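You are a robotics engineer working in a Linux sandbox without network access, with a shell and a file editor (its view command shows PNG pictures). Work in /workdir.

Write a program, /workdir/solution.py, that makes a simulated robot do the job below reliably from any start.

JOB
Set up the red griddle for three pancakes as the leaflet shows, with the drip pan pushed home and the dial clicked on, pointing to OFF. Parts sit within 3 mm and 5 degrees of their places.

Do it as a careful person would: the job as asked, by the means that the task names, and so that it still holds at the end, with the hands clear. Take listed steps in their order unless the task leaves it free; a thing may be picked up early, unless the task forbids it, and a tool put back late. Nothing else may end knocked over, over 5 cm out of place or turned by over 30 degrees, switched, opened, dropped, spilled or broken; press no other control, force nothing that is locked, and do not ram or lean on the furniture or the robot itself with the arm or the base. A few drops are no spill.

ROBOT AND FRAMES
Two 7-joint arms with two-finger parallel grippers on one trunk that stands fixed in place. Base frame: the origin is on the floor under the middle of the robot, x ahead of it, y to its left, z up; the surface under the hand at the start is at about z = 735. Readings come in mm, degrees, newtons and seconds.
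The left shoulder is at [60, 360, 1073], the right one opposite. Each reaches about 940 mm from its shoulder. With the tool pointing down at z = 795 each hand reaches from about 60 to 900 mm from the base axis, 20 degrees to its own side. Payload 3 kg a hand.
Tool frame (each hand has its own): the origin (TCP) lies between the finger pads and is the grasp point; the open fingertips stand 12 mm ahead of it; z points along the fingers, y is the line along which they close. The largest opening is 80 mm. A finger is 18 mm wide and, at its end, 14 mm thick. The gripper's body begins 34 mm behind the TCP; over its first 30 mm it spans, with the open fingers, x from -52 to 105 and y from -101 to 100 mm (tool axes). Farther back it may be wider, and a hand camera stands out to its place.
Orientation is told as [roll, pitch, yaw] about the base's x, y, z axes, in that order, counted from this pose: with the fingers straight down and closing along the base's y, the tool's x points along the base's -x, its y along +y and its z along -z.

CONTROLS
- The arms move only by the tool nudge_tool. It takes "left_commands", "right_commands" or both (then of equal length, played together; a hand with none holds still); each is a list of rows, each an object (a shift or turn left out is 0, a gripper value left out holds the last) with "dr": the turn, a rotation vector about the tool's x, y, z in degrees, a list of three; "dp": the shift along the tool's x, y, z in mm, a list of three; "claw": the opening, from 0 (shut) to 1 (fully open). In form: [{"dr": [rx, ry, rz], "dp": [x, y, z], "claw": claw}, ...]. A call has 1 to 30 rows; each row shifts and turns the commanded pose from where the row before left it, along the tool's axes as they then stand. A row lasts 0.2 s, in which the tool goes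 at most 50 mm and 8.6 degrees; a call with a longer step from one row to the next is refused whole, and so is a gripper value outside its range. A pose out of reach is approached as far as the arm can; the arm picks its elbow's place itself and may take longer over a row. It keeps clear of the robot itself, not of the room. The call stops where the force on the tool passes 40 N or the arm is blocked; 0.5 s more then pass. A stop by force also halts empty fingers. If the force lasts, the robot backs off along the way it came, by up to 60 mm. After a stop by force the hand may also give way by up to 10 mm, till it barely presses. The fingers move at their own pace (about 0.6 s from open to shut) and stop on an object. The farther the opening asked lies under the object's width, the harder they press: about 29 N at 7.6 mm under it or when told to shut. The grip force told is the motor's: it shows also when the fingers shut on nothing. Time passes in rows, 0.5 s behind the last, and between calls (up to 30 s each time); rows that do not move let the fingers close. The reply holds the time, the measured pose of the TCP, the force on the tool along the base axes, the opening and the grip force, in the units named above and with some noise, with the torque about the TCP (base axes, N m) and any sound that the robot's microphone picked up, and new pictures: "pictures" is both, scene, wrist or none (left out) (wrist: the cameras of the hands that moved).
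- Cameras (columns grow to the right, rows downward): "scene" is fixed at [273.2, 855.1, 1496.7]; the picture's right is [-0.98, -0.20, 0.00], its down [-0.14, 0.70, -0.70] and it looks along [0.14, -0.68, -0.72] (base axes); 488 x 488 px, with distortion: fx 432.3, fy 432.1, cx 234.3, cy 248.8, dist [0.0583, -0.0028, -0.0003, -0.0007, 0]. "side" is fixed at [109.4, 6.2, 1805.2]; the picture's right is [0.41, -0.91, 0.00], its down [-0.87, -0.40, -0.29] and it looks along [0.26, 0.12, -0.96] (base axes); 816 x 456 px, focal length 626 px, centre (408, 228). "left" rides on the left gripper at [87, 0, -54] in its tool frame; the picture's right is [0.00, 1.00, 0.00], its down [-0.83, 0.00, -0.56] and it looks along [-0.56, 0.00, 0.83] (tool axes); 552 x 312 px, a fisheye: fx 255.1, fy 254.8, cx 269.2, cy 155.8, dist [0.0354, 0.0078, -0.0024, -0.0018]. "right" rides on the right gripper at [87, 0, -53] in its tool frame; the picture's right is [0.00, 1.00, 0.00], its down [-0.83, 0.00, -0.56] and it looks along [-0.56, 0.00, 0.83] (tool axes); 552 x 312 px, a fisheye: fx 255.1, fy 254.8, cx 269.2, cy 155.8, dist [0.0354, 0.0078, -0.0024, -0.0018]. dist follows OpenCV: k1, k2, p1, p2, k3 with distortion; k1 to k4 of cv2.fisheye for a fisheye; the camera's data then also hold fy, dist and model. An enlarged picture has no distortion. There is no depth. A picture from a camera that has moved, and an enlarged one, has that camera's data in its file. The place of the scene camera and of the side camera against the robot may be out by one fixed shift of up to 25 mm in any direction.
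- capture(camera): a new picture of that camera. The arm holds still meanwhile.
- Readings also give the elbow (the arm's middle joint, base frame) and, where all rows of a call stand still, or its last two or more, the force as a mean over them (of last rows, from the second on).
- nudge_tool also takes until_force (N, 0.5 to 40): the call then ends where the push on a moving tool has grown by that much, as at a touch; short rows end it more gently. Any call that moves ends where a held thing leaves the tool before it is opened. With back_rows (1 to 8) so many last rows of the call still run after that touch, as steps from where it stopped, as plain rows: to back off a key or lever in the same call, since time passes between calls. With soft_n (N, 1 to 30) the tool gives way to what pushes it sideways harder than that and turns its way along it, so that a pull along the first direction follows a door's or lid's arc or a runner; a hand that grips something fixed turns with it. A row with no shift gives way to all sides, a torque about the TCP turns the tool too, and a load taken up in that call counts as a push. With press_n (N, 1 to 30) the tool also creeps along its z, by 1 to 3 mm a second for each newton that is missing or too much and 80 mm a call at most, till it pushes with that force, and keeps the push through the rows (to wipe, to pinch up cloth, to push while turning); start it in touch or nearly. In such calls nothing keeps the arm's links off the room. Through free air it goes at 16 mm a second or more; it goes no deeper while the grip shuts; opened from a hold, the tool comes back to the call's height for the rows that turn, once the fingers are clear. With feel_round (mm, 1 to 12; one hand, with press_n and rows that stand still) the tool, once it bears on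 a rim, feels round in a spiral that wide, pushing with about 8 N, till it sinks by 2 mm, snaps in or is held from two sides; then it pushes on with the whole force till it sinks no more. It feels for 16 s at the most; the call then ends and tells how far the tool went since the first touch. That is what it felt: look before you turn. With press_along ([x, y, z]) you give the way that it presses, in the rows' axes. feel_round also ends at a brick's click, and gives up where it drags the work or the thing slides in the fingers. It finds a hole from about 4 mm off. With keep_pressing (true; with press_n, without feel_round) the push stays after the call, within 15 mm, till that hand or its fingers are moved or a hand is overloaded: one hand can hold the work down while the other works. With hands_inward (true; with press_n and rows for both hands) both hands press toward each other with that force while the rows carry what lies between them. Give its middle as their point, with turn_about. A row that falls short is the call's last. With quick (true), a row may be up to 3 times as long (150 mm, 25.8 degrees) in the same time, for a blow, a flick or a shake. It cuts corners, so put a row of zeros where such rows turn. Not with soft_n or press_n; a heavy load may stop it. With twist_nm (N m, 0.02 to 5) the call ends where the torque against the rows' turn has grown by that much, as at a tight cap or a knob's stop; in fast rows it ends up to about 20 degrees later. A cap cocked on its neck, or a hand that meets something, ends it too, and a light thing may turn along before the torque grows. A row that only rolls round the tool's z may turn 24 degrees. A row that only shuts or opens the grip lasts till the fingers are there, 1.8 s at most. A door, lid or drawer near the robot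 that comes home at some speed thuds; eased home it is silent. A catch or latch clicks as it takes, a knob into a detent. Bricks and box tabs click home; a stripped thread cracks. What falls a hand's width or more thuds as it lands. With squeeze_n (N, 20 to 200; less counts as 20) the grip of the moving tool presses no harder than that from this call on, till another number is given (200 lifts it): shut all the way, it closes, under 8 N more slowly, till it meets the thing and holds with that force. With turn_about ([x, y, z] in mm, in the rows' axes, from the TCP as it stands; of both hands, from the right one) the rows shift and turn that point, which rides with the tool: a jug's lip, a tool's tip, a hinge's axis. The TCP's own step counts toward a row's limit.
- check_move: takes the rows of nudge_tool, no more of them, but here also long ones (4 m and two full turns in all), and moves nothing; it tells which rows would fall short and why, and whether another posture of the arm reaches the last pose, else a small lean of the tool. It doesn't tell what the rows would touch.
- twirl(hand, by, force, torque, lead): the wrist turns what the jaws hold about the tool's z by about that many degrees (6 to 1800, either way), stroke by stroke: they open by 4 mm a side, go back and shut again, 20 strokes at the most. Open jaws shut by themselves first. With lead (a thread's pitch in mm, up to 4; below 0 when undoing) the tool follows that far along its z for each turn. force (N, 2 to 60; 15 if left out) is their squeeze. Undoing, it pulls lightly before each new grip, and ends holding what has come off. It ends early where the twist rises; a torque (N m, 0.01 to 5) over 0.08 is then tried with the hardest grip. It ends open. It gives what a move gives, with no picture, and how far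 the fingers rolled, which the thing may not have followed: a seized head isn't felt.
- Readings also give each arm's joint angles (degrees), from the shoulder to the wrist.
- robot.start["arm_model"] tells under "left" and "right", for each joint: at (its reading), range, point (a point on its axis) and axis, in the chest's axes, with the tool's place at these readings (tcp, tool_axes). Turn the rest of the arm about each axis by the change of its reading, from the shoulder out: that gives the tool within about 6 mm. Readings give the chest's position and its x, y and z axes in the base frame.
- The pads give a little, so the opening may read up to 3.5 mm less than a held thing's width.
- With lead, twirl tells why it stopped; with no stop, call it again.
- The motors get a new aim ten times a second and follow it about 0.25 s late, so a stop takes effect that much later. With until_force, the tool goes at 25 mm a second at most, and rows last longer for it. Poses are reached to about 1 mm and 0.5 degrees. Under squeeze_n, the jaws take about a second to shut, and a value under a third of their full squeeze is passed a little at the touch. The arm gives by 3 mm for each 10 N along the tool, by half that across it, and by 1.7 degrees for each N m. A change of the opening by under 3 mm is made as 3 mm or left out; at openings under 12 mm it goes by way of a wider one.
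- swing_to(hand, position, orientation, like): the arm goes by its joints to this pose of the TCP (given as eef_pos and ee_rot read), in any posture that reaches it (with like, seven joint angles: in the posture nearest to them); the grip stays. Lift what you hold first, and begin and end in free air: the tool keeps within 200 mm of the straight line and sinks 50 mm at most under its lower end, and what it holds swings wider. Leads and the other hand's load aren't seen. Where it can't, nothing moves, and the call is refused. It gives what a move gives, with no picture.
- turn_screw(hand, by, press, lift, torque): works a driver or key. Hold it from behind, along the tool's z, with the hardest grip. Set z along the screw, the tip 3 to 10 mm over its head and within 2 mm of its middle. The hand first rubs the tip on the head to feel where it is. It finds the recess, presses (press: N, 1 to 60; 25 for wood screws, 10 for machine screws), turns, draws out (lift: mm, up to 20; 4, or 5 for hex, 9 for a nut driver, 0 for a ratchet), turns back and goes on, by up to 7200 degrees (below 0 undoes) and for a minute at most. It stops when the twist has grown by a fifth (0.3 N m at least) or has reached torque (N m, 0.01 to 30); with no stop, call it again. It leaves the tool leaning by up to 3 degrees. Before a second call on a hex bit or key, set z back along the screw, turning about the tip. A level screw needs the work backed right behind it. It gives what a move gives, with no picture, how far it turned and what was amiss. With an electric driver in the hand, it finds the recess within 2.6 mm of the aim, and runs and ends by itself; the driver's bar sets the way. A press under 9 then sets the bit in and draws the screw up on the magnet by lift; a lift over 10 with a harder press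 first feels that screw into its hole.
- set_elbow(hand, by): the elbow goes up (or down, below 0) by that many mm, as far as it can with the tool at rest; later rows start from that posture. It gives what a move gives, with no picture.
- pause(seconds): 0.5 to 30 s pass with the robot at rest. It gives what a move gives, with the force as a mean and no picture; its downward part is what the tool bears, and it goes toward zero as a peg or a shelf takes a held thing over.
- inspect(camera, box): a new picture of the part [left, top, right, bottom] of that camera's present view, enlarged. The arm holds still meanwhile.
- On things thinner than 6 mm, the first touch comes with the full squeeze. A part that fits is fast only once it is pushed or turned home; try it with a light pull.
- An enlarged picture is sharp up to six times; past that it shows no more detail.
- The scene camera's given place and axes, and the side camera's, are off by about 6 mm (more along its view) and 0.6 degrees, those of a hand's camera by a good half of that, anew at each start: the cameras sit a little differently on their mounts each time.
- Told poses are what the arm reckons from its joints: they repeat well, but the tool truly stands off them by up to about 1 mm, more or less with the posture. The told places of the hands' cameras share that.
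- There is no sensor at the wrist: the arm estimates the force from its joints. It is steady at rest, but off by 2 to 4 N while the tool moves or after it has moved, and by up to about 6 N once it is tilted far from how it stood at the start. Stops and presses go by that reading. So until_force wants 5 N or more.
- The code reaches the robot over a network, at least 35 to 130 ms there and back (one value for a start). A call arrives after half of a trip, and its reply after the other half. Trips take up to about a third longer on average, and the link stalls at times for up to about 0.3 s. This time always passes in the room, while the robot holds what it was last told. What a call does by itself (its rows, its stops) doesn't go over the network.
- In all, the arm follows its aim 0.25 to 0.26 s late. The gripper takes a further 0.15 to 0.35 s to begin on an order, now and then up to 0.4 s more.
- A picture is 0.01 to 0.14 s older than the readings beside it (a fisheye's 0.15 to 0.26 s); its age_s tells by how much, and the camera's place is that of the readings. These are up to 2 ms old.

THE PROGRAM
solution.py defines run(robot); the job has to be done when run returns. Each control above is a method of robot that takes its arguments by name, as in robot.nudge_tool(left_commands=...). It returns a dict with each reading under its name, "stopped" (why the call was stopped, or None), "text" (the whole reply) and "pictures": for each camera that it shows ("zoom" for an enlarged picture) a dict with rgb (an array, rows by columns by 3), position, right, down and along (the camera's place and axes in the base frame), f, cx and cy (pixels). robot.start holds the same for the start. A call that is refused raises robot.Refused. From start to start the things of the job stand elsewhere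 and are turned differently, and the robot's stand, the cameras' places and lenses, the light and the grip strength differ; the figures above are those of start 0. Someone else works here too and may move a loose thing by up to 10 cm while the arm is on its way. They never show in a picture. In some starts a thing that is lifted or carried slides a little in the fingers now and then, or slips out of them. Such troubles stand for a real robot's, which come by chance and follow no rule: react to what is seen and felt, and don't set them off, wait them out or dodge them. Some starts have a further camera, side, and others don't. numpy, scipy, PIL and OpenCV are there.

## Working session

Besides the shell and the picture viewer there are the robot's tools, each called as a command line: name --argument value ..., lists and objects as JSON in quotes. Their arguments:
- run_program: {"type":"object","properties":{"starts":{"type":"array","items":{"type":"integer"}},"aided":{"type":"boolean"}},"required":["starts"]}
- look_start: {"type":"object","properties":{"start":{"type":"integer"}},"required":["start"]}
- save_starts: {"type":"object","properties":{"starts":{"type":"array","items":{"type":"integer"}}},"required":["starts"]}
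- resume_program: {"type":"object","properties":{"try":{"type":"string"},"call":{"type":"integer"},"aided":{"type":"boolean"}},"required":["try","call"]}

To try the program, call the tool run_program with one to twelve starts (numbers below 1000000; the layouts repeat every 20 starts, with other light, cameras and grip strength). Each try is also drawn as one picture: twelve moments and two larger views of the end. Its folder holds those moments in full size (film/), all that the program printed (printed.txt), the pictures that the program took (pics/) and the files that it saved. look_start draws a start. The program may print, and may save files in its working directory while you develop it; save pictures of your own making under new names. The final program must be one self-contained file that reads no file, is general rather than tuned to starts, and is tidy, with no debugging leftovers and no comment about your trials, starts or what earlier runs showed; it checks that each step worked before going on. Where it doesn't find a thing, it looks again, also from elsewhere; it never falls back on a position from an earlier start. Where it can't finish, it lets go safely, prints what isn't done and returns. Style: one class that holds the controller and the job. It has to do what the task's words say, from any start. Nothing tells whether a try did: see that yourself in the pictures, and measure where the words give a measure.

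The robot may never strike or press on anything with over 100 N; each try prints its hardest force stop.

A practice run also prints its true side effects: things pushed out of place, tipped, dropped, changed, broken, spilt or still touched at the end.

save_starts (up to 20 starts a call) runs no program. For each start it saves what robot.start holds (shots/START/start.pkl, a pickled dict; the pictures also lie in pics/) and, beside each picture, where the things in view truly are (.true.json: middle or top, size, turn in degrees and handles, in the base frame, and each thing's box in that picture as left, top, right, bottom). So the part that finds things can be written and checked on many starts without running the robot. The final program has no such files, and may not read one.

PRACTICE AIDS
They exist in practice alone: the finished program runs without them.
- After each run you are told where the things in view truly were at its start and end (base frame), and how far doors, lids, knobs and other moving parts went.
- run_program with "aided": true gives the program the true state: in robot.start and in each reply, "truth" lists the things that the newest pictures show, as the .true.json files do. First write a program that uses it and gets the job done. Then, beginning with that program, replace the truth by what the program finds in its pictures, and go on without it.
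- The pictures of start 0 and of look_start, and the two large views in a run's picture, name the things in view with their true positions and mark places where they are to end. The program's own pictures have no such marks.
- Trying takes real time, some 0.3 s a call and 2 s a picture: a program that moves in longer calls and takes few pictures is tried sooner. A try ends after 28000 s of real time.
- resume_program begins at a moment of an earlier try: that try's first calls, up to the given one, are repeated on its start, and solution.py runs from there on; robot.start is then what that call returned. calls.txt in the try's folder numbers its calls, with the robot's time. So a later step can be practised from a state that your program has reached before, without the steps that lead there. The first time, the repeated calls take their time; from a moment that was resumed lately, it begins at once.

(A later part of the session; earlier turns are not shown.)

```bash
cd /workdir && cat src/20_arm.py src/30_camera.py
```

```text
class GriddleJob:
    def __init__(self, robot):
        self.robot = robot
        self.reading = dict(robot.start)
        self.stopped = None
        self.heard = ""
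        self.rng = np.random.default_rng(0)
        self.griddle = None
        self.things = []
        self.ghosts = []
        self.barred = []
        self.vain_searches = 0
        self.working = HANDS[0]
        self.bracing = None
        self.held = {hand: None for hand in HANDS}
        self.mount = {hand: inverse(self.tool(hand)) @ self.told_camera(robot.start["pictures"][hand])
                      for hand in HANDS}
        self.mount_error = {hand: np.eye(4) for hand in HANDS}
        self.shoulder = {hand: np.add(robot.start["chest position"], robot.start["arm_model"][hand]["point"][0])
                         for hand in HANDS}

    # ------------------------------------------------------------------ arms

    def call(self, control, **arguments):
        reply = getattr(self.robot, control)(**arguments)
        self.reading.update(reply)
        self.heard += " ".join(row for row in reply["text"].splitlines() if row.startswith("heard"))
        return reply

    def tool(self, hand):
        pose = shift(*self.reading[hand + "_eef_pos"])
        pose[:3, :3] = Rotation.from_euler("xyz", self.reading[hand + "_ee_rot"], degrees=True).as_matrix()
        return pose @ DOWN

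    def width(self, hand):
        return self.reading[hand + "_grip_width"]

    def bearing(self, hand, pose):
        offset = pose[:3, 3] - self.shoulder[hand]
        return np.degrees(np.arctan2(offset[1], offset[0]))

    def wrist_yaw(self, hand, pose):
        """The tool's yaw, counted through the range of the last joint rather than across its gap."""
        middle = self.bearing(hand, pose) - 45 * SIDE[hand]
        return middle + wrap(heading(pose @ DOWN) - middle)

    def strain(self, hand, pose):
        """0 for a pose that the arm takes with its elbow up and room to spare, 1 or more at its limits."""
        flange = pose[:3, 3] - 207 * pose[:3, 2] - self.shoulder[hand]
        across = flange - (flange @ pose[:3, 2]) * pose[:3, 2]
        wrist = flange - 88 * across / length(across)
        twist = abs(self.wrist_yaw(hand, pose) - self.bearing(hand, pose) + 45 * SIDE[hand])
        return max(0.0, (length(wrist) - 640) / 70, (340 - length(wrist[:2])) / 110, (twist - 125) / 35)

    def path(self, hand, start, goal, step, sweep=8.0):
        """Poses along a straight line, with lean and yaw changing evenly, at most step mm and sweep degrees apart."""
        yaws = [self.wrist_yaw(hand, pose) for pose in (start, goal)]
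        leans = [rotvec(pose @ DOWN @ turn(z=-yaw)) for pose, yaw in zip((start, goal), yaws)]
        way = goal[:3, 3] - start[:3, 3]
        count = int(max(length(way) / step, (abs(yaws[1] - yaws[0]) + length(leans[1] - leans[0])) / sweep)) + 1
        return [shift(*(start[:3, 3] + t * way)) @ turn(*(leans[0] + t * (leans[1] - leans[0])))
                @ turn(z=yaws[0] + t * (yaws[1] - yaws[0])) @ DOWN for t in np.arange(1, count + 1) / count]

    def trace(self, hand, stops, step, sweep=8.0):
        return stops[:1] + [pose for a, b in zip(stops, stops[1:]) for pose in self.path(hand, a, b, step, sweep)]

    def rows(self, hand, stops, step, sweep=8.0):
        poses = self.trace(hand, stops, step, sweep)
        steps = [inverse(a) @ b for a, b in zip(poses, poses[1:])]
        return [{"dp": s[:3, 3].tolist(), "dr": rotvec(s).tolist()} for s in steps]

    def crossing(self, hand, start, goal, level):
        """The stops of a way at a level from over one pose to over another, bent away from the shoulder if need be."""
        poses = self.trace(hand, [raised(start, level), raised(goal, level)], 30)
        spokes = np.array([pose[:2, 3] - self.shoulder[hand][:2] for pose in poses])
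        radii = length(spokes)
        nearest = radii.argmin()
        lack = min(radii[0], radii[-1], 450) - radii[nearest]
        bend = [shift(*spokes[nearest] * lack / radii[nearest]) @ poses[nearest]] if lack > 10 else []
        return [poses[0], *bend, poses[-1]]

    def nudge(self, hand, rows, **options):
        for first in range(0, len(rows), 30):
            self.stopped = self.call("nudge_tool", **{hand + "_commands": rows[first:first + 30]}, **options)["stopped"]
            if self.stopped:
                break
        if part := self.held[hand]:
            part.pose = self.tool(hand) @ part.in_hand
            part.lost |= "left the tool" in (self.stopped or "")

    def miss(self, hand, goal):
        return length((self.tool(hand) - goal)[:3, 3]), angle_between(self.tool(hand), goal)

    def reached(self, hand, goal):
        distance, angle = self.miss(hand, goal)
        return not self.stopped and distance < 8 and angle < 3

    def move(self, hand, *goals, step=45.0, rest=0, **options):
        """Goes through the goals on straight lines, and rests for so many rows."""
        self.nudge(hand, self.rows(hand, [self.tool(hand), *goals], step) + [{} for _ in range(rest)], **options)

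    def set_opening(self, hand, opening):
        self.nudge(hand, [{"claw": opening / OPENING}, {}, {}])

    def can_follow(self, hand, *legs):
        """Whether the arm, from its present posture, could cross to each list of poses in turn and go through it."""
        stops = [self.tool(hand)]
        for leg in legs:
            stops += self.crossing(hand, stops[-1], leg[0], leg[0][2, 3]) + leg[1:]
        try:
            reply = self.robot.check_move(**{hand + "_commands": self.rows(hand, stops, 600, 70)})
        except self.robot.Refused:
            return False
        return "every row is in reach" in reply["text"]

    def swing(self, hand, pose):
        """Takes the empty hand high over a pose, with the arm in a posture like the one that it began in.
        It sweeps wide, so it is done only from high up."""
        self.move(hand, raised(self.tool(hand), TABLE + 330))
        if self.tool(hand)[2, 3] < TABLE + 260:
            return False
        pose = raised(pose, TABLE + 330) @ DOWN
        angles = Rotation.from_matrix(pose[:3, :3]).as_euler("xyz", degrees=True)
        try:
            self.call("swing_to", hand=hand, position=pose[:3, 3].tolist(), orientation=angles.tolist(),
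                      like=self.robot.start[hand + "_joint angles"])
        except self.robot.Refused:
            return False
        return True

    def twisted(self, hand):
        return abs(self.reading[hand + "_joint angles"][2]) > 70

    def park(self, hand):
        """Takes the empty hand up and out of the other's way."""
        home = shift(540, 700 * SIDE[hand], TABLE + 330) @ DOWN
        if self.miss(hand, home)[0] > 20:
            self.move(hand, *self.crossing(hand, self.tool(hand), home, TABLE + 300))
        if self.miss(hand, home)[0] > 20 or self.twisted(hand):
            self.swing(hand, home)

    def use(self, hand):
        self.working = hand
        self.park(other(hand))

    # ------------------------------------------------------------------ pictures

    @staticmethod
    def told_camera(picture):
        pose = shift(*picture["position"])
        pose[:3, :3] = Rotation.from_matrix(np.c_[picture["right"], picture["down"], picture["along"]]).as_matrix()
        return pose

    def camera(self, view):
        return view.told @ self.mount_error[view.hand]

    def project(self, view, points):
        """Pixels of base-frame points, and the mm that one pixel spans at each."""
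        local = carry(inverse(self.camera(view)), points)
        scale = np.maximum(local[..., 2], 1.0) / view.f
        return local[..., :2] / scale[..., None] + view.centre, scale

    def picture(self, hand, target=None, size=None):
        """An enlarged picture, about size mm wide, of a point; without one, of all that fits."""
        lens = self.robot.start["pictures"][hand]
        rows, columns = lens["rgb"].shape[:2]
        half, centre = rows // 2 - 1, np.array([lens["cx"], lens["cy"]])
        if target is not None:
            local = carry(inverse(self.tool(hand) @ self.mount[hand]), target)
            off_axis = np.arctan2(length(local[:2]), local[2])
            centre = centre + lens["f"] * off_axis * local[:2] / max(length(local[:2]), 1e-6)
            half = int(np.clip(lens["f"] * np.arctan(size / 2 / length(local)), columns / 12, half))
        u, v = np.clip(centre, half, [columns - 1 - half, rows - 1 - half]).astype(int).tolist()
        zoom = self.call("inspect", camera=hand, box=[u - half, v - half, u + half, v + half])["pictures"]["zoom"]
        return SimpleNamespace(hand=hand, tool=self.tool(hand), width=self.width(hand), told=self.told_camera(zoom),
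                               f=zoom["f"], centre=np.array([zoom["cx"], zoom["cy"]]), rgb=zoom["rgb"], cache={})

    def viewpoint(self, hand, target, distance, yaw, slant):
        """The tool pose from which the camera sees the target along its axis, slant off the vertical."""
        mount = self.mount[hand]
        pitch = np.degrees(np.arccos(mount[2, 2])) - slant
        pose = turn(z=yaw) @ turn(y=pitch) @ DOWN
        return shift(*(target - carry(pose @ mount, (0, 0, distance)))) @ pose

    @staticmethod
    def slopes(view, blur):
        """The colour gradients of a picture at one blur, and the size of those that are only grain."""
        if blur not in view.cache:
            image = cv2.GaussianBlur(np.sqrt(view.rgb.astype(np.float32) / 255), (0, 0), blur)
            dx, dy = (cv2.Sobel(image, cv2.CV_32F, k, 1 - k, scale=blur / 8) for k in (1, 0))
            grain = np.percentile(np.sqrt((dx[::4, ::4] ** 2 + dy[::4, ::4] ** 2).sum(2)), 30)
            view.cache[blur] = dx, dy, 2 * float(grain) + 0.002
        return view.cache[blur]

    def directions(self, view, spread):
        """Per pixel, the doubled angle of the edges within spread pixels, as a vector as long as it is certain."""
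        if ("directions", spread) not in view.cache:
            dx, dy, grain = self.slopes(view, 1.0)
            xx, yy, xy = (dx * dx).sum(2), (dy * dy).sum(2), (dx * dy).sum(2)
            field = np.dstack([xx - yy, 2 * xy, xx + yy]) / np.sqrt(xx + yy + grain ** 2)[..., None]
            field = cv2.GaussianBlur(field, (0, 0), spread)
            view.cache["directions", spread] = field[..., :2] / (field[..., 2:] + grain)
        return view.cache["directions", spread]

    @staticmethod
    def sample(image, pixels):
        flat = pixels.reshape(-1, 2).astype(np.float32)
        padded = np.resize(flat, (len(flat) // 1024 + 1, 1024, 2))
        values = cv2.remap(image, padded, None, cv2.INTER_LINEAR, borderMode=cv2.BORDER_REPLICATE)
        return values.reshape(-1, *image.shape[2:])[:len(flat)].reshape(*pixels.shape[:-1], *image.shape[2:])

    def in_sight(self, view, points, others=()):
        """Which points are in the picture and hidden neither by the fingers nor by other things."""
        pixels, _ = self.project(view, points)
        seen = ((pixels > 4) & (pixels < len(view.rgb) - 5)).all(1)
        eye = self.camera(view)[:3, 3]
        solids = [(view.tool, gripper(view.width)[5:] + [[-1], [1]], ())]
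        solids += [(item.pose, SHAPES[item.kind].boxes, SHAPES[item.kind].tubes) for item in others]
        for pose, boxes, tubes in solids:
            back = inverse(pose)
            seen[seen] = ~crosses(carry(back, points[seen]), carry(back, eye), boxes, tubes)
        return seen

    @staticmethod
    def outline(kind, eye):
        """The rows of a shape's edges that an eye in its frame can see."""
        model = SHAPES[kind]
        rows = [model.edges]
        for radius, low, high, darker in model.outlines:
            if length(eye[:2]) > 1.3 * radius:
                for s in (-1, 1):
                    angle = np.arctan2(eye[1], eye[0]) + s * np.arccos(radius / length(eye[:2]))
                    out = np.array([np.cos(angle), np.sin(angle), 0])
                    foot = radius * out
                    rows.append(line(foot + low * UP, foot + high * UP, darker * out, step=(high - low) / 9))
        rows = np.vstack(rows + [side for solid in model.blocks for side in silhouette(*solid, eye)])
        rows = rows[((eye - rows[:, :3]) * rows[:, 10:]).sum(1) >= 0]
        return rows[~crosses(rows[:, :3], eye, model.boxes, model.tubes)]

    def edges(self, view, kind, pose, others=()):
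        rows = self.outline(kind, carry(inverse(pose), self.camera(view)[:3, 3]))
        return rows[self.in_sight(view, carry(pose, rows[:, :3]), others)]

    def normals(self, view, points, tangents):
        pixels, scale = self.project(view, points)
        along = self.project(view, points + 0.1 * tangents)[0] - pixels
        along /= length(along)[..., None] + 1e-12
        return pixels, np.stack([-along[..., 1], along[..., 0]], -1), scale

    # ------------------------------------------------------------------ fitting

    def match(self, view, rows, pose, reach):
        """For each row of edges, the nearby edge in the picture: its pixel, the normal and its strength (0 to 1)."""
        points = carry(pose, rows[:, :3])
        pixels, normal, scale = self.normals(view, points, rows[:, 3:6] @ pose[:3, :3].T)
        darker = self.project(view, points + 0.1 * rows[:, 6:9] @ pose[:3, :3].T)[0] - pixels
        sign = np.where(length(rows[:, 6:9]) > 0, -np.sign((darker * normal).sum(1)), 0)[:, None]
        span = max(2.0, reach / np.median(scale))
        blur = 1.0 if span < 12 else 2.0
        dx, dy, grain = self.slopes(view, blur)
        offsets = np.linspace(-span, span, int(np.clip(4 * span / blur, 12, 80)) // 2 * 2 + 1)
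        across = pixels[:, None] + offsets[:, None] * normal[:, None]
        tangent = np.c_[normal[:, 1], -normal[:, 0]]
        spots = across + np.array([-2.0, 0, 2.0])[:, None, None, None] * blur * tangent[:, None]
        gx, gy = self.sample(dx, spots).mean(0), self.sample(dy, spots).mean(0)
        over = gx * normal[:, None, :1] + gy * normal[:, None, 1:]
        aslant = gx * tangent[:, None, :1] + gy * tangent[:, None, 1:]
        response = np.maximum(length(over) - 1.5 * length(aslant), 0) * (sign * over.sum(2) >= 0)
        valley = np.gradient(over.mean(2), offsets, axis=1) * 3 * blur
        response = np.where(rows[:, 9:10] > 0, np.maximum(valley, 0), response)
        left, mid, right = response[:, :-2], response[:, 1:-1], response[:, 2:]
        merit = np.sqrt(mid) * ((mid > left) & (mid >= right)) * np.exp(-0.7 * (offsets[1:-1] / span) ** 2)
        index = np.arange(len(rows)), merit.argmax(1)
        fraction = 0.5 * (left - right)[index] / np.minimum((left - 2 * mid + right)[index], -1e-9)
        found = offsets[1:-1][index[1]] + np.clip(fraction, -1, 1) * (offsets[1] - offsets[0])
        strength = (merit[index] > 0) * mid[index] ** 2 / (mid[index] ** 2 + grain ** 2)
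        return pixels + found[:, None] * normal, normal, strength

    def fit(self, kind, pose, views, reach=3.0, doubt=(5, 5, 5, 5, 5, 5), others=(), calibrate=False):
        """Moves a shape onto its edges in the views. doubt says how far the first pose may be off along and about the
        base axes. With calibrate, the camera's mount is fitted too. Returns the pose and the share of edges found."""
        hand = views[0].hand
        stiffness = 1 / np.square([*doubt, 3, 3, 3, 0.4, 0.4, 0.4])
        total = np.zeros(12)
        free = 12 if calibrate else 6
        share = 0.0
        for reach in np.geomspace(reach, 0.7, 5):
            seen = [(view, self.edges(view, kind, pose, others)) for view in views]
            matches = [(view, rows, *self.match(view, rows, pose, reach)) for view, rows in seen if len(rows) > 5]
            if not matches:
                return pose, 0.0
            for _ in range(4):
                pivot = carry(pose, SHAPES[kind].pivot)
                jacobians, errors, weights, hits = [], [], [], []
                for view, rows, goal, normal, strength in matches:
                    camera = self.camera(view)
                    points = carry(pose, rows[:, :3])
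                    local = carry(inverse(camera), points)
                    pixels, scale = self.project(view, points)
                    error = ((pixels - goal) * normal).sum(1) * scale
                    pull = np.c_[normal, -(normal * local[:, :2]).sum(1) / local[:, 2]]
                    in_base = pull @ camera[:3, :3].T
                    jacobians.append(np.c_[in_base, np.radians(np.cross(points - pivot, in_base)),
                                           -pull, -np.radians(np.cross(local, pull))])
                    noise = np.hypot(scale, 0.25)
                    tolerance = np.maximum(0.3 * reach, 0.6 * noise)
                    errors.append(error)
                    weights.append(strength / noise ** 2 / (1 + (error / tolerance) ** 2) ** 2 / 4)
                    hits.append(strength * (abs(error) < 0.4 + noise))
                jacobian, error, weight = np.vstack(jacobians)[:, :free], np.hstack(errors), np.hstack(weights)
                step = -np.linalg.solve(jacobian.T * weight @ jacobian + np.diag(stiffness[:free]),
                                        jacobian.T @ (weight * error) + (stiffness * total)[:free])
                total[:free] += step
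                pose = displaced(pose, step, pivot)
                if calibrate:
                    self.mount_error[hand] = self.mount_error[hand] @ shift(*step[6:9]) @ turn(*step[9:])
                share = float(np.concatenate(hits).mean())
        return pose, share

    def agreement(self, view, rows, poses, blur):
        """For each pose and row, how well the picture's edges within about blur mm run along the row (-1 to 1)."""
        turns = poses[:, :3, :3].transpose(0, 2, 1)
        pixels, normal, scale = self.normals(view, rows[:, :3] @ turns + poses[:, None, :3, 3], rows[:, 3:6] @ turns)
        spread = float(2.0 ** np.clip(np.round(np.log2(blur / np.median(scale))), 0, 4))
        field = self.sample(self.directions(view, spread), pixels)
        u, v = normal[..., 0], normal[..., 1]
        return field[..., 0] * (u ** 2 - v ** 2) + field[..., 1] * 2 * u * v

    def search(self, kind, pose, views, doubt, others=(), rounds=6, count=160):
        """Tries poses at random round the given one, ever closer to the best, and returns that."""
        doubt = np.array(doubt, float)
        pivot = carry(pose, SHAPES[kind].pivot)
        seen = [(view, self.edges(view, kind, pose, others)) for view in views]
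        seen = [(view, rows[::len(rows) // 70 + 1]) for view, rows in seen if len(rows) > 10]
        if not seen:
            return pose
        mean, cover = np.zeros(6), np.diag(doubt ** 2)
        for blur in np.geomspace(max(doubt[0] / 2, 1.0), 0.8, rounds):
            steps = self.rng.multivariate_normal(mean, cover, count, method="cholesky")
            steps[0] = mean
            poses = np.tile(pose, (count, 1, 1))
            turns = Rotation.from_rotvec(steps[:, 3:], degrees=True).as_matrix()
            poses[:, :3, :3] = turns @ pose[:3, :3]
            poses[:, :3, 3] = turns @ (pose[:3, 3] - pivot) + pivot + steps[:, :3]
            scores = np.hstack([self.agreement(view, rows, poses, blur) for view, rows in seen]).mean(1)
            best = np.argsort(0.004 * ((steps / doubt) ** 2).sum(1) - scores)[:count // 10]
            mean, cover = steps[best].mean(0), 1.2 * np.cov(steps[best].T) + 0.15 * cover
        return poses[best[0]]

    def brightness(self, views, part):
        """How bright a part's dark points are, as a share of the light parts of the pictures that show it from its top
        or its bottom; 0 if none is in sight."""
        points, shares = carry(part.pose, SHAPES[part.kind].dark), []
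        for view in views:
            pixels = self.project(view, points[self.in_sight(view, points, [part])])[0]
            eye = carry(inverse(part.pose), self.camera(view)[:3, 3]) - SHAPES[part.kind].centre
            if len(pixels) and abs(eye[2]) > 0.4 * length(eye):
                shares += list(self.sample(view.rgb, pixels).max(1) / np.percentile(view.rgb[::8, ::8].max(2), 85))
        return np.median(shares) if shares else 0.0

    def shade(self, views, points):
        return sum(self.sample(view.rgb, self.project(view, points)[0]).mean(-1) for view in views)

    def pointing(self, pose, views):
        """The pose of the dial turned to the way that the dark strip on its top is seen to run."""
        radii, across = np.arange(0, 8.1, 0.5), np.linspace(-3, 3, 41)
        strip = np.stack(np.meshgrid(across, radii, [18.6]), -1)[:, :, 0]
        turns = [pose @ turn(z=angle) for angle in range(0, 360, 3)]
        pose = turns[self.shade(views, np.array([carry(turned, strip[8:, 20]) for turned in turns])).mean(1).argmin()]
        for _ in range(2):
            shade = self.shade(views, carry(pose, strip))
            dark = np.maximum((shade.min(1) + np.percentile(shade, 75))[:, None] / 2 - shade, 1e-3)
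            pose = pose @ turn(z=-np.degrees(np.arctan(theilslopes(dark @ across / dark.sum(1), radii)[0])))
        return pose

    def recognise(self, kind, guess, views, doubt, others=(), count=160):
        """Searches and fits a shape near a pose. The merit is about 1 if the thing is there, under SURE if not."""
        model = SHAPES[kind]
        rough = self.search(kind, guess, views, doubt, others, count=count)
        pose, share = self.fit(kind, rough, views, 2.0, doubt, others)
        if not model.yaw_step:
            pose = pose @ turn(z=-heading(inverse(guess) @ pose))
        part = thing(kind, self.pointing(pose, views) if kind == "dial" else pose)
        sunk = TABLE - surface(part)[:, 2].min()
        pale = self.brightness(views, part) if len(model.dark) else 0.0
        merit = share / model.typical - 0.05 * max(0.0, sunk - 3) - 2 * max(0.0, pale - 0.7)
        return (part.pose if lean(pose) < UPSET else pose), merit

    def recognise_resting(self, kind, guess, views, doubt, others=(), count=160):
        """As recognise, for a part that is more likely to stand level than to lean a little."""
        pose, merit = self.recognise(kind, guess, views, doubt, others, count)
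        level = [self.recognise(kind, levelled(start), views, (1.5, 1.5, 1, 0.2, 0.2, 1), others)
                 for start in (pose, guess) if lean(start) < 7 and merit > 0.4]
        return max([(pose, merit)] + level, key=lambda found: found[1] + 0.1 * (lean(found[0]) < 1))
```

```bash
cd /workdir && cat src/40_find.py src/45_survey.py
```

```text
    # ------------------------------------------------------------------ finding things

    def plan_view(self, view, low, high, z, step):
        """The picture laid on a level plane: the plane's points, their colours and which of them the view sees."""
        xs, ys = (np.arange(low[k], high[k], step) for k in (0, 1))
        points = np.stack(np.meshgrid(xs, ys, [z]), -1)[:, :, 0]
        seen = self.in_sight(view, points.reshape(-1, 3)).reshape(points.shape[:2])
        return points, self.sample(view.rgb, self.project(view, points)[0]).astype(float), seen

    def spot_griddle(self, view):
        """A first pose of the griddle, from the shape of its red top; None if that isn't in the picture."""
        points, colour, seen = self.plan_view(view, (200, -400), (950, 750), TABLE + 46, 3.0)
        red, green, blue = np.moveaxis(colour, -1, 0)
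        mask = (seen & (red > 1.7 * green) & (red > 50) & (blue > 0.72 * green)).astype(np.uint8)
        mask = cv2.morphologyEx(mask, cv2.MORPH_CLOSE, np.ones((3, 3)))
        count, labels, stats, _ = cv2.connectedComponentsWithStats(mask)
        if count < 2 or stats[1:, cv2.CC_STAT_AREA].max() < 600:
            return None
        middle = points[labels == 1 + stats[1:, cv2.CC_STAT_AREA].argmax()].mean(0)
        poses = np.array([shift(middle[0], middle[1], TABLE) @ turn(z=yaw) @ shift(x, y)
                          for yaw in range(-138, -41, SHAPES["griddle"].yaw_step)
                          for x in range(-60, 61, 6) for y in range(0, 85, 6)])
        scores = self.agreement(view, SHAPES["griddle"].edges[::4], poses, 3.0).mean(1)
        starts = [self.search("griddle", poses[i], [view], (4, 4, 2, 0.1, 0.1, 2)) for i in np.argsort(-scores)[:4]]
        pose, share = max((self.fit("griddle", start, [view], doubt=LEVEL) for start in starts), key=itemgetter(1))
        return pose if share > 0.3 else None

    def spot_leaflet(self, views):
        """Notes the leaflet that stands behind the griddle, so that the hands keep clear of it."""
        poses = np.array([self.griddle.pose @ shift(x, y) @ turn(z=yaw)
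                          for x in range(-250, 251, 10) for y in range(100, 280, 6) for yaw in range(-21, 22, 3)])
        rows = SHAPES["leaflet"].edges[::2]
        points = rows[:, :3] @ poses[:, :3, :3].transpose(0, 2, 1) + poses[:, None, :3, 3]
        scores = np.zeros(len(poses))
        for view in views:
            inside = (abs(self.project(view, points)[0] - len(view.rgb) / 2) < len(view.rgb) / 2 - 4).all(-1)
            if inside.any():
                scores += (self.agreement(view, rows, poses, 4.0) * inside).sum(1)
        pose, share = self.fit("leaflet", poses[scores.argmax()], views, 6.0, LEVEL)
        if share > 0.35:
            self.things.append(thing("leaflet", pose))

    def solve_mount(self, hand, views, guess):
        """Finds how the hand's camera really sits, from views of the griddle from several sides. Returns the
        griddle's pose, or None if the views don't agree on it."""
        corners = carry(RECESS, [(x, y, 0) for x in (-130, 130) for y in (-100, 50)])
        loose, sightings = (7, 7, 6, 0.6, 0.6, 1.5), []
        self.mount_error[hand] = np.eye(4)
        for view in views:
            starts = [self.search("griddle", guess, [view], loose, count=300) for _ in range(3)]
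            pose, share = max((self.fit("griddle", start, [view], doubt=loose) for start in starts), key=itemgetter(1))
            if share > 0.6:
                sightings.append((view, carry(inverse(view.told) @ pose, corners)))
        if len(sightings) < 3:
            return None

        def unpack(x):
            return shift(*x[:3]) @ turn(*x[3:6]), shift(*x[6:8], TABLE - guess[2, 3]) @ guess @ turn(z=x[8])

        def errors(x):
            mount_error, pose = unpack(x)
            gaps = [carry(view.told @ mount_error, local) - carry(pose, corners) for view, local in sightings]
            return np.r_[np.ravel(gaps) / 0.6, x[:3] / 3, x[3:6] / 0.4]

        self.mount_error[hand], pose = unpack(least_squares(errors, np.zeros(9), loss="soft_l1").x)
        pose, share = self.fit("griddle", pose, [view for view, _ in sightings], 2.0, LEVEL, calibrate=True)
        return pose if share > 0.6 else None

    def edge_map(self, views, low, high):
        """For each point of a grid by height, x and y, the quadratic form that tells how well an edge in a given
        direction through it agrees with the views. It is padded all round."""
        xs, ys = (np.arange(low[k], high[k], CELL) for k in (0, 1))
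        z, x, y = np.meshgrid(TABLE + np.arange(0, 156, LAYER), xs, ys, indexing="ij", copy=False)
        grid = np.stack([x, y, z], -1, dtype=np.float32)
        padded = np.zeros((len(PAIRS), *np.add(x.shape, (0, 2 * PAD, 2 * PAD))), np.float32)
        total, count = padded[..., PAD:-PAD, PAD:-PAD], np.full(x.shape, 0.5, np.float32)
        for view in views:
            seen = self.in_sight(view, grid[5].reshape(-1, 3)).reshape(x.shape[1:])
            if seen.sum() < 100:
                continue
            rows, columns = (slice(index.min(), index.max() + 2) for index in np.nonzero(seen))
            pixels, scale = self.project(view, grid[:, rows, columns])
            inside = seen[rows, columns] & ((pixels > 3) & (pixels < len(view.rgb) - 4)).all(-1)
            spread = float(np.clip(np.round(2 / np.median(scale)), 2, 8))
            field = inside * self.sample(self.directions(view, spread), pixels).view(np.complex64)[..., 0].conj()
            spots = pixels.astype(np.float32).view(np.complex64)[..., 0]
            ways = [np.gradient(spots, step, axis=axis) for axis, step in ((1, CELL), (2, CELL), (0, LAYER))]
            field /= (abs(ways[0]) ** 2 + abs(ways[1]) ** 2) / 2
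            for layer, (i, k) in zip(total, PAIRS):
                layer[:, rows, columns] -= (field * ways[i] * ways[k]).real * (1 + (i != k))
            count[:, rows, columns] += inside
        total /= count
        return padded

    @staticmethod
    def score_map(edge_map, rows, rest):
        """How well the edges of a shape at the pose rest agree with an edge map, for each shift over its grid."""
        score = np.zeros(np.subtract(edge_map.shape[2:], 2 * PAD), np.float32)
        cells = np.round(carry(rest, rows[:, :3]) / (CELL, CELL, LAYER)).astype(int) + (PAD, PAD, 0)
        tangents = rows[:, 3:6] @ rest[:3, :3].T
        for (x, y, z), weights in zip(cells, tangents[:, PAIRS].prod(2)):
            for k in np.flatnonzero(abs(weights) > 0.08):
                window = edge_map[k, np.clip(z, 0, edge_map.shape[1] - 1), x:x + score.shape[0], y:y + score.shape[1]]
                cv2.scaleAdd(window, weights[k], score, score)
        return score / np.sqrt((tangents[:, :2] ** 2).sum())

    def proposals(self, kind, edge_map, low, tilts, floors, count):
        """The parts of a kind, tilted in one of some ways and at one of some heights, that best match an edge map."""
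        model, peaks = SHAPES[kind], []
        for tilt in tilts:
            marked = model.mark is not None and lean(tilt) <= 1
            rows = model.mark if marked else self.outline(kind, carry(inverse(tilt), 350 * UP))
            rows = rows[np.linspace(0, len(rows) - 1, 64).astype(int)]
            yaws = range(0, 360, model.yaw_step or (15 if 1 < lean(tilt) < 179 else 360))
            for rest in [shift(z=floor) @ turn(z=yaw) @ standing(kind, tilt) for yaw in yaws for floor in floors]:
                score = self.score_map(edge_map, rows, rest)
                for _ in range(min(count, 3 + 100 // len(yaws))):
                    x, y = np.unravel_index(score.argmax(), score.shape)
                    peaks.append((score[x, y], thing(kind, shift(low[0] + x * CELL, low[1] + y * CELL, TABLE) @ rest)))
                    score[max(0, x - 7):x + 8, max(0, y - 7):y + 8] = -np.inf
        chosen = []
        for _, part in sorted(peaks, key=lambda peak: -peak[0]):
            if not any(alike(part, earlier) for earlier in chosen) and self.fits_in(part):
                chosen.append(part)
                if len(chosen) == count:
                    break
        return chosen

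    def best_views(self, views, part, count=4):
        """The views that show most of a thing, from nearest above it."""
        shown = [self.in_sight(view, surface(part)[::9], [self.griddle]).mean() for view in views]
        merit = [share / length(self.camera(view)[:3, 3] - centre(part)) for share, view in zip(shown, views)]
        return [views[i] for i in np.argsort(merit)[::-1][:count] if shown[i] > 0.4]

    def sightings(self, views, parts):
        """Proposed parts fitted to the views, each with its merit. It takes more to count in an odd pose, on top of
        something, or where one was sought in vain before."""
        found = []
        for part in parts:
            if best := self.best_views(views, part):
                tilt = 4 if part.kind == "plate" else 6 if lean(part.pose) < 1 else 9
                doubt = (3, 3, 3, tilt, tilt, 4)
                part.pose, merit = self.recognise_resting(part.kind, part.pose, best, doubt, [self.griddle])
                odd = np.interp(lean(part.pose), (0, UPSET, 120, 160), (0, 1, 1, 3)) + (not on_table(part))
                ghosts = sum(ghost.kind == part.kind and alike(part, ghost) for ghost in self.ghosts)
                found.append((merit - 0.1 * odd - 0.25 * ghosts, part))
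        return found

    def detect(self, views, low, high, fallen=False):
        """Adds the missing parts that the views show between two corners of the table; with fallen, in any pose."""
        edge_map, found = self.edge_map(views, low, high), []
        floors = (1, 7, 48) if fallen else (1, 7)
        for kind in filter(self.missing, KIT):
            wanted = self.missing(kind)
            upright = self.sightings(views, self.proposals(kind, edge_map, low, [np.eye(4)], floors, 2 * wanted + 4))
            found += upright
            if fallen and sum(merit > 1.1 and self.fits_in(part) for merit, part in upright) < wanted:
                found += self.sightings(views, self.proposals(kind, edge_map, low, SHAPES[kind].tilts, floors, 16))
        for merit, part in sorted(found, key=lambda sighting: -sighting[0]):
            if merit > SURE and self.missing(part.kind) and self.fits_in(part):
                self.things.append(part)

    def missing(self, kind):
        return KIT[kind] - sum(item.kind == kind for item in self.things)

    def fits_in(self, part):
        """Whether a sighting rests on something, and lies in nothing that is known to be there."""
        model, middle = SHAPES[part.kind], centre(part)[None]
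        for item in self.things:
            solid = SHAPES[item.kind].boxes if item.kind in ("griddle", "plate") else SHAPES[item.kind].bounds
            nests = item.place is not None and item.kind in ("ring", "collar") and item.kind != part.kind
            if not nests and min(gap(item.pose, solid, middle), gap(part.pose, model.bounds, centre(item)[None])) < 1:
                return False
        x, y, _ = abs(carry(inverse(self.griddle.pose), middle[0]))
        return on_table(part) or (x < 155 and y < 88 and gap(part.pose, model.bounds, np.vstack(self.clouds())) < 8)


    # ------------------------------------------------------------------ looking round

    def glance(self, hand, pose, target=None, size=None):
        if not self.travel(hand, pose, OPENING) and self.swing(hand, pose):
            self.travel(hand, pose, OPENING)
        return self.picture(hand, target, size)

    def look_at(self, hand, part, margin=0.0):
        return self.picture(hand, centre(part), 1.2 * SHAPES[part.kind].size + margin)

    def views_round(self, hand, target, distance, size, count):
        """Pictures of a point from easy poses that differ as much as they can."""
        self.use(hand)
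        clouds = self.clouds()
        poses = [self.viewpoint(hand, target, distance, yaw, slant)
                 for yaw in range(-105, 106, 15) for slant in (10, 25, 40)]
        ease = np.array([-200 * self.strain(hand, pose) + 20 * self.clearance(hand, pose, clouds) for pose in poses])
        chosen = [poses[np.argmax(ease - [abs(heading(pose @ DOWN)) / 10 for pose in poses])]]
        while len(chosen) < count:
            apart = [min(angle_between(pose, earlier) for earlier in chosen) for pose in poses]
            chosen.append(poses[np.argmax(ease + np.minimum(apart, 70))])
        chosen.sort(key=lambda pose: self.wrist_yaw(hand, pose))
        return [self.glance(hand, pose, target, size) for pose in chosen]

    def sweep(self, hand, across, rows, yaw=0.0):
        """Pictures from above of a grid on the hand's side of the griddle."""
        self.use(hand)
        spots = [(-SIDE[hand] * x, y) for index, x in enumerate(across) for y in rows[::(-1) ** index]]
        poses = [self.viewpoint(hand, carry(self.griddle.pose, (x, y, 46)), 350, yaw, 14 if y > 0 else 4)
                 for x, y in spots]
        return [self.glance(hand, pose) for pose in poses if self.strain(hand, pose) < 1.2]

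    def find_griddle(self):
        """Looks over the table from one place after another till the griddle is seen."""
        for x, y in ((540, 150), (480, 400), (540, -100), (620, 250), (500, -350)):
            hand = "left" if y > 0 else "right"
            self.use(hand)
            pose = self.spot_griddle(self.glance(hand, self.viewpoint(hand, np.array([x, y, TABLE + 46]), 420, 0, 10)))
            if pose is not None:
                return pose
        raise RuntimeError("the griddle was not found")

    def tune(self, hand):
        """Finds how a hand's camera sits and where exactly the griddle stands."""
        for distance in (320, 360, 300):
            views = self.views_round(hand, carry(self.griddle.pose, 46 * UP), distance, 350, 4)
            pose = self.solve_mount(hand, views, self.griddle.pose)
            self.griddle.pose = self.find_griddle() if pose is None else pose
            if pose is not None:
                return
        raise RuntimeError(f"the {hand} camera could not be tuned")

    def survey(self):
        """Finds the griddle, tunes both hand cameras on it, and finds what lies round it."""
        self.griddle = thing("griddle", self.find_griddle(), np.eye(4))
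        self.things.append(self.griddle)
        views = []
        for hand in HANDS:
            self.tune(hand)
            views += self.sweep(hand, (140, 300, 460), (50, -110))
        self.spot_leaflet(views)
        self.detect(views, self.griddle.pose[:2, 3] - (320, 570), self.griddle.pose[:2, 3] + (220, 570))
        self.search_table()

    def search_table(self):
        """While parts are missing, looks over both halves of the table, each time from other places."""
        for hand in (self.working, other(self.working)):
            if any(map(self.missing, KIT)):
                across, middle = np.arange(0, 500, 160) + self.rng.uniform(0, 80), self.griddle.pose[:2, 3]
                views = self.sweep(hand, across, (90, -40, -170), self.rng.uniform(-30, 30))
                self.detect(views, middle - (340, 680), middle + (260, 680), fallen=True)
        self.vain_searches = self.vain_searches + 1 if any(map(self.missing, KIT)) else 0
        if self.vain_searches > 3:
            raise RuntimeError("no " + " and no ".join(filter(self.missing, KIT)) + " was found")
        if self.vain_searches:
            self.ghosts = []

    def look_for(self, hand, part):
        """Looks from several sides round the spot where a part was thought to be, and then over the whole table."""
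        spot, reach = np.append(centre(part)[:2], TABLE + 40), 130 + SHAPES[part.kind].size / 3
        views = self.views_round(hand, spot, max(330, 1.7 * reach), 2.4 * reach, 3)
        if not (part.pushed and self.confirm(part, views, 1.5)):
            self.things = self.besides(part)
            self.detect(views, spot[:2] - reach, spot[:2] + reach, fallen=True)
            if self.missing(part.kind):
                self.search_table()

    def confirm(self, part, views, doubt):
        """Corrects the pose of a part that rests near where it was thought to be; tells whether it is there."""
        if part.kind == "pan" and self.engaged(part, SLOT):
            return self.confirm_in_slot(part, views)
        for scale in (1, 2.5):
            pose, merit = self.recognise_resting(part.kind, part.pose, views, scale * doubt * np.repeat([1, 1.3], 3),
                                                 self.besides(part), int(160 * scale))
            if merit > (0.8 if scale == 1 else SURE):
                part.pose = pose
                return True
        return False

    def confirm_in_slot(self, pan, views):
        """As confirm, for the pan in its slot, where little of it shows and it sags a little at the handle."""
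        guess = self.griddle.pose @ shift(0, -max(self.offset(pan, SLOT)[1], 0), 0.4) @ SLOT @ turn(x=1.2)
        pose, merit = self.recognise("pan", guess, views, (2.5, 2.5, 0.2, 0.3, 0.3, 0.6), self.besides(pan))
        if merit > 0.45:
            pan.pose = pose
        return merit > 0.45

    def measure_held(self, hand, view):
        """Finds how the held part now sits in the fingers: as it was gripped, slid down, or, least likely, in any other
        way. Tells whether it was seen there. The dial's strip shows at too low an angle to trust a small twist."""
        part, found = self.held[hand], []
        guess, others = view.tool @ part.in_hand, self.besides(part)
        expected = 0.85 * len(self.edges(view, part.kind, guess, others))
        for drop, scale, cost in ((0, 1, 0), (4, 1, 0.1), (8, 1, 0.1), (12, 1, 0.1), (0, 3, 0.3), (0, 6, 0.3)):
            doubt = scale * SHAPES[part.kind].slack
            pose, merit = self.recognise(part.kind, shift(z=-drop) @ guess, [view], doubt, others, 100 + 60 * scale)
            merit *= min(1, len(self.edges(view, part.kind, pose, others)) / max(expected, 1))
            if merit > SURE:
                found.append((merit - cost, pose))
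            if merit - cost > 0.95:
                break
        if found:
            pose = max(found, key=itemgetter(0))[1]
            twist = heading(inverse(guess) @ pose)
            part.pose = pose @ turn(z=-twist) if part.kind == "dial" and abs(twist) < 2.5 else pose
            part.in_hand = inverse(view.tool) @ part.pose
        return bool(found)

    def measure_griddle(self, views):
        """Corrects the pose of the griddle, with all that is on it; tells whether it was seen."""
        others = self.besides(self.griddle)
        for scale in (1, 3):
            doubt = (2 * scale, 2 * scale, 0.8, 0.1, 0.1, 0.5 * scale)
            pose, merit = self.recognise("griddle", self.griddle.pose, views, doubt, others, 160 * scale)
            if merit > (0.8 if scale == 1 else SURE):
                self.set_griddle(pose)
                return True
        return False

    def set_griddle(self, pose):
        pose = levelled(pose)
        pose[2, 3] = np.clip(pose[2, 3], TABLE - 2, TABLE + 2)
        for item in self.things:
            if item.place is not None:
                item.pose = pose @ item.place

    def play(self, kind, place, views):
        """How far the part of a kind that lies under a place has shifted in its seat, in the griddle's frame."""
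        base = min((item for item in self.things if item.kind == kind and item.place is not None),
                   key=lambda item: length((item.place - place)[:3, 3]))
        pose, merit = self.recognise(kind, base.pose, views, (0.8, 0.8, 0.2, 0.1, 0.1, 0.1), self.besides(base))
        way = (inverse(self.griddle.pose) @ pose @ inverse(base.place) @ place - place)[:2, 3]
        return shift(*np.clip(way, -2.5, 2.5) * (merit > 0.5))

    def review(self):
        """Looks at the griddle from several sides, and counts as loose again what is no longer in its place on it."""
        for distance in (330, 370):
            views = self.views_round(self.working, carry(self.griddle.pose, (0, -15, 60)), distance, 380, 3)
            if self.measure_griddle(views):
                break
            self.set_griddle(self.find_griddle())
        placed = [item for kind in KIT for item in self.things if item.kind == kind and item.place is not None]
        for index, part in enumerate(placed):
            above = np.reshape([item.pose[:3, 3] for item in placed[index + 1:]], (-1, 3))
            if gap(part.pose, SHAPES[part.kind].bounds, above) > 1:
                place, part.place = part.place, None
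                if not self.confirm(part, views, 1.0):
                    self.look_for(self.working, part)
                elif self.is_at(part, place, 1.4):
                    part.pose, part.place = self.griddle.pose @ place, place
```

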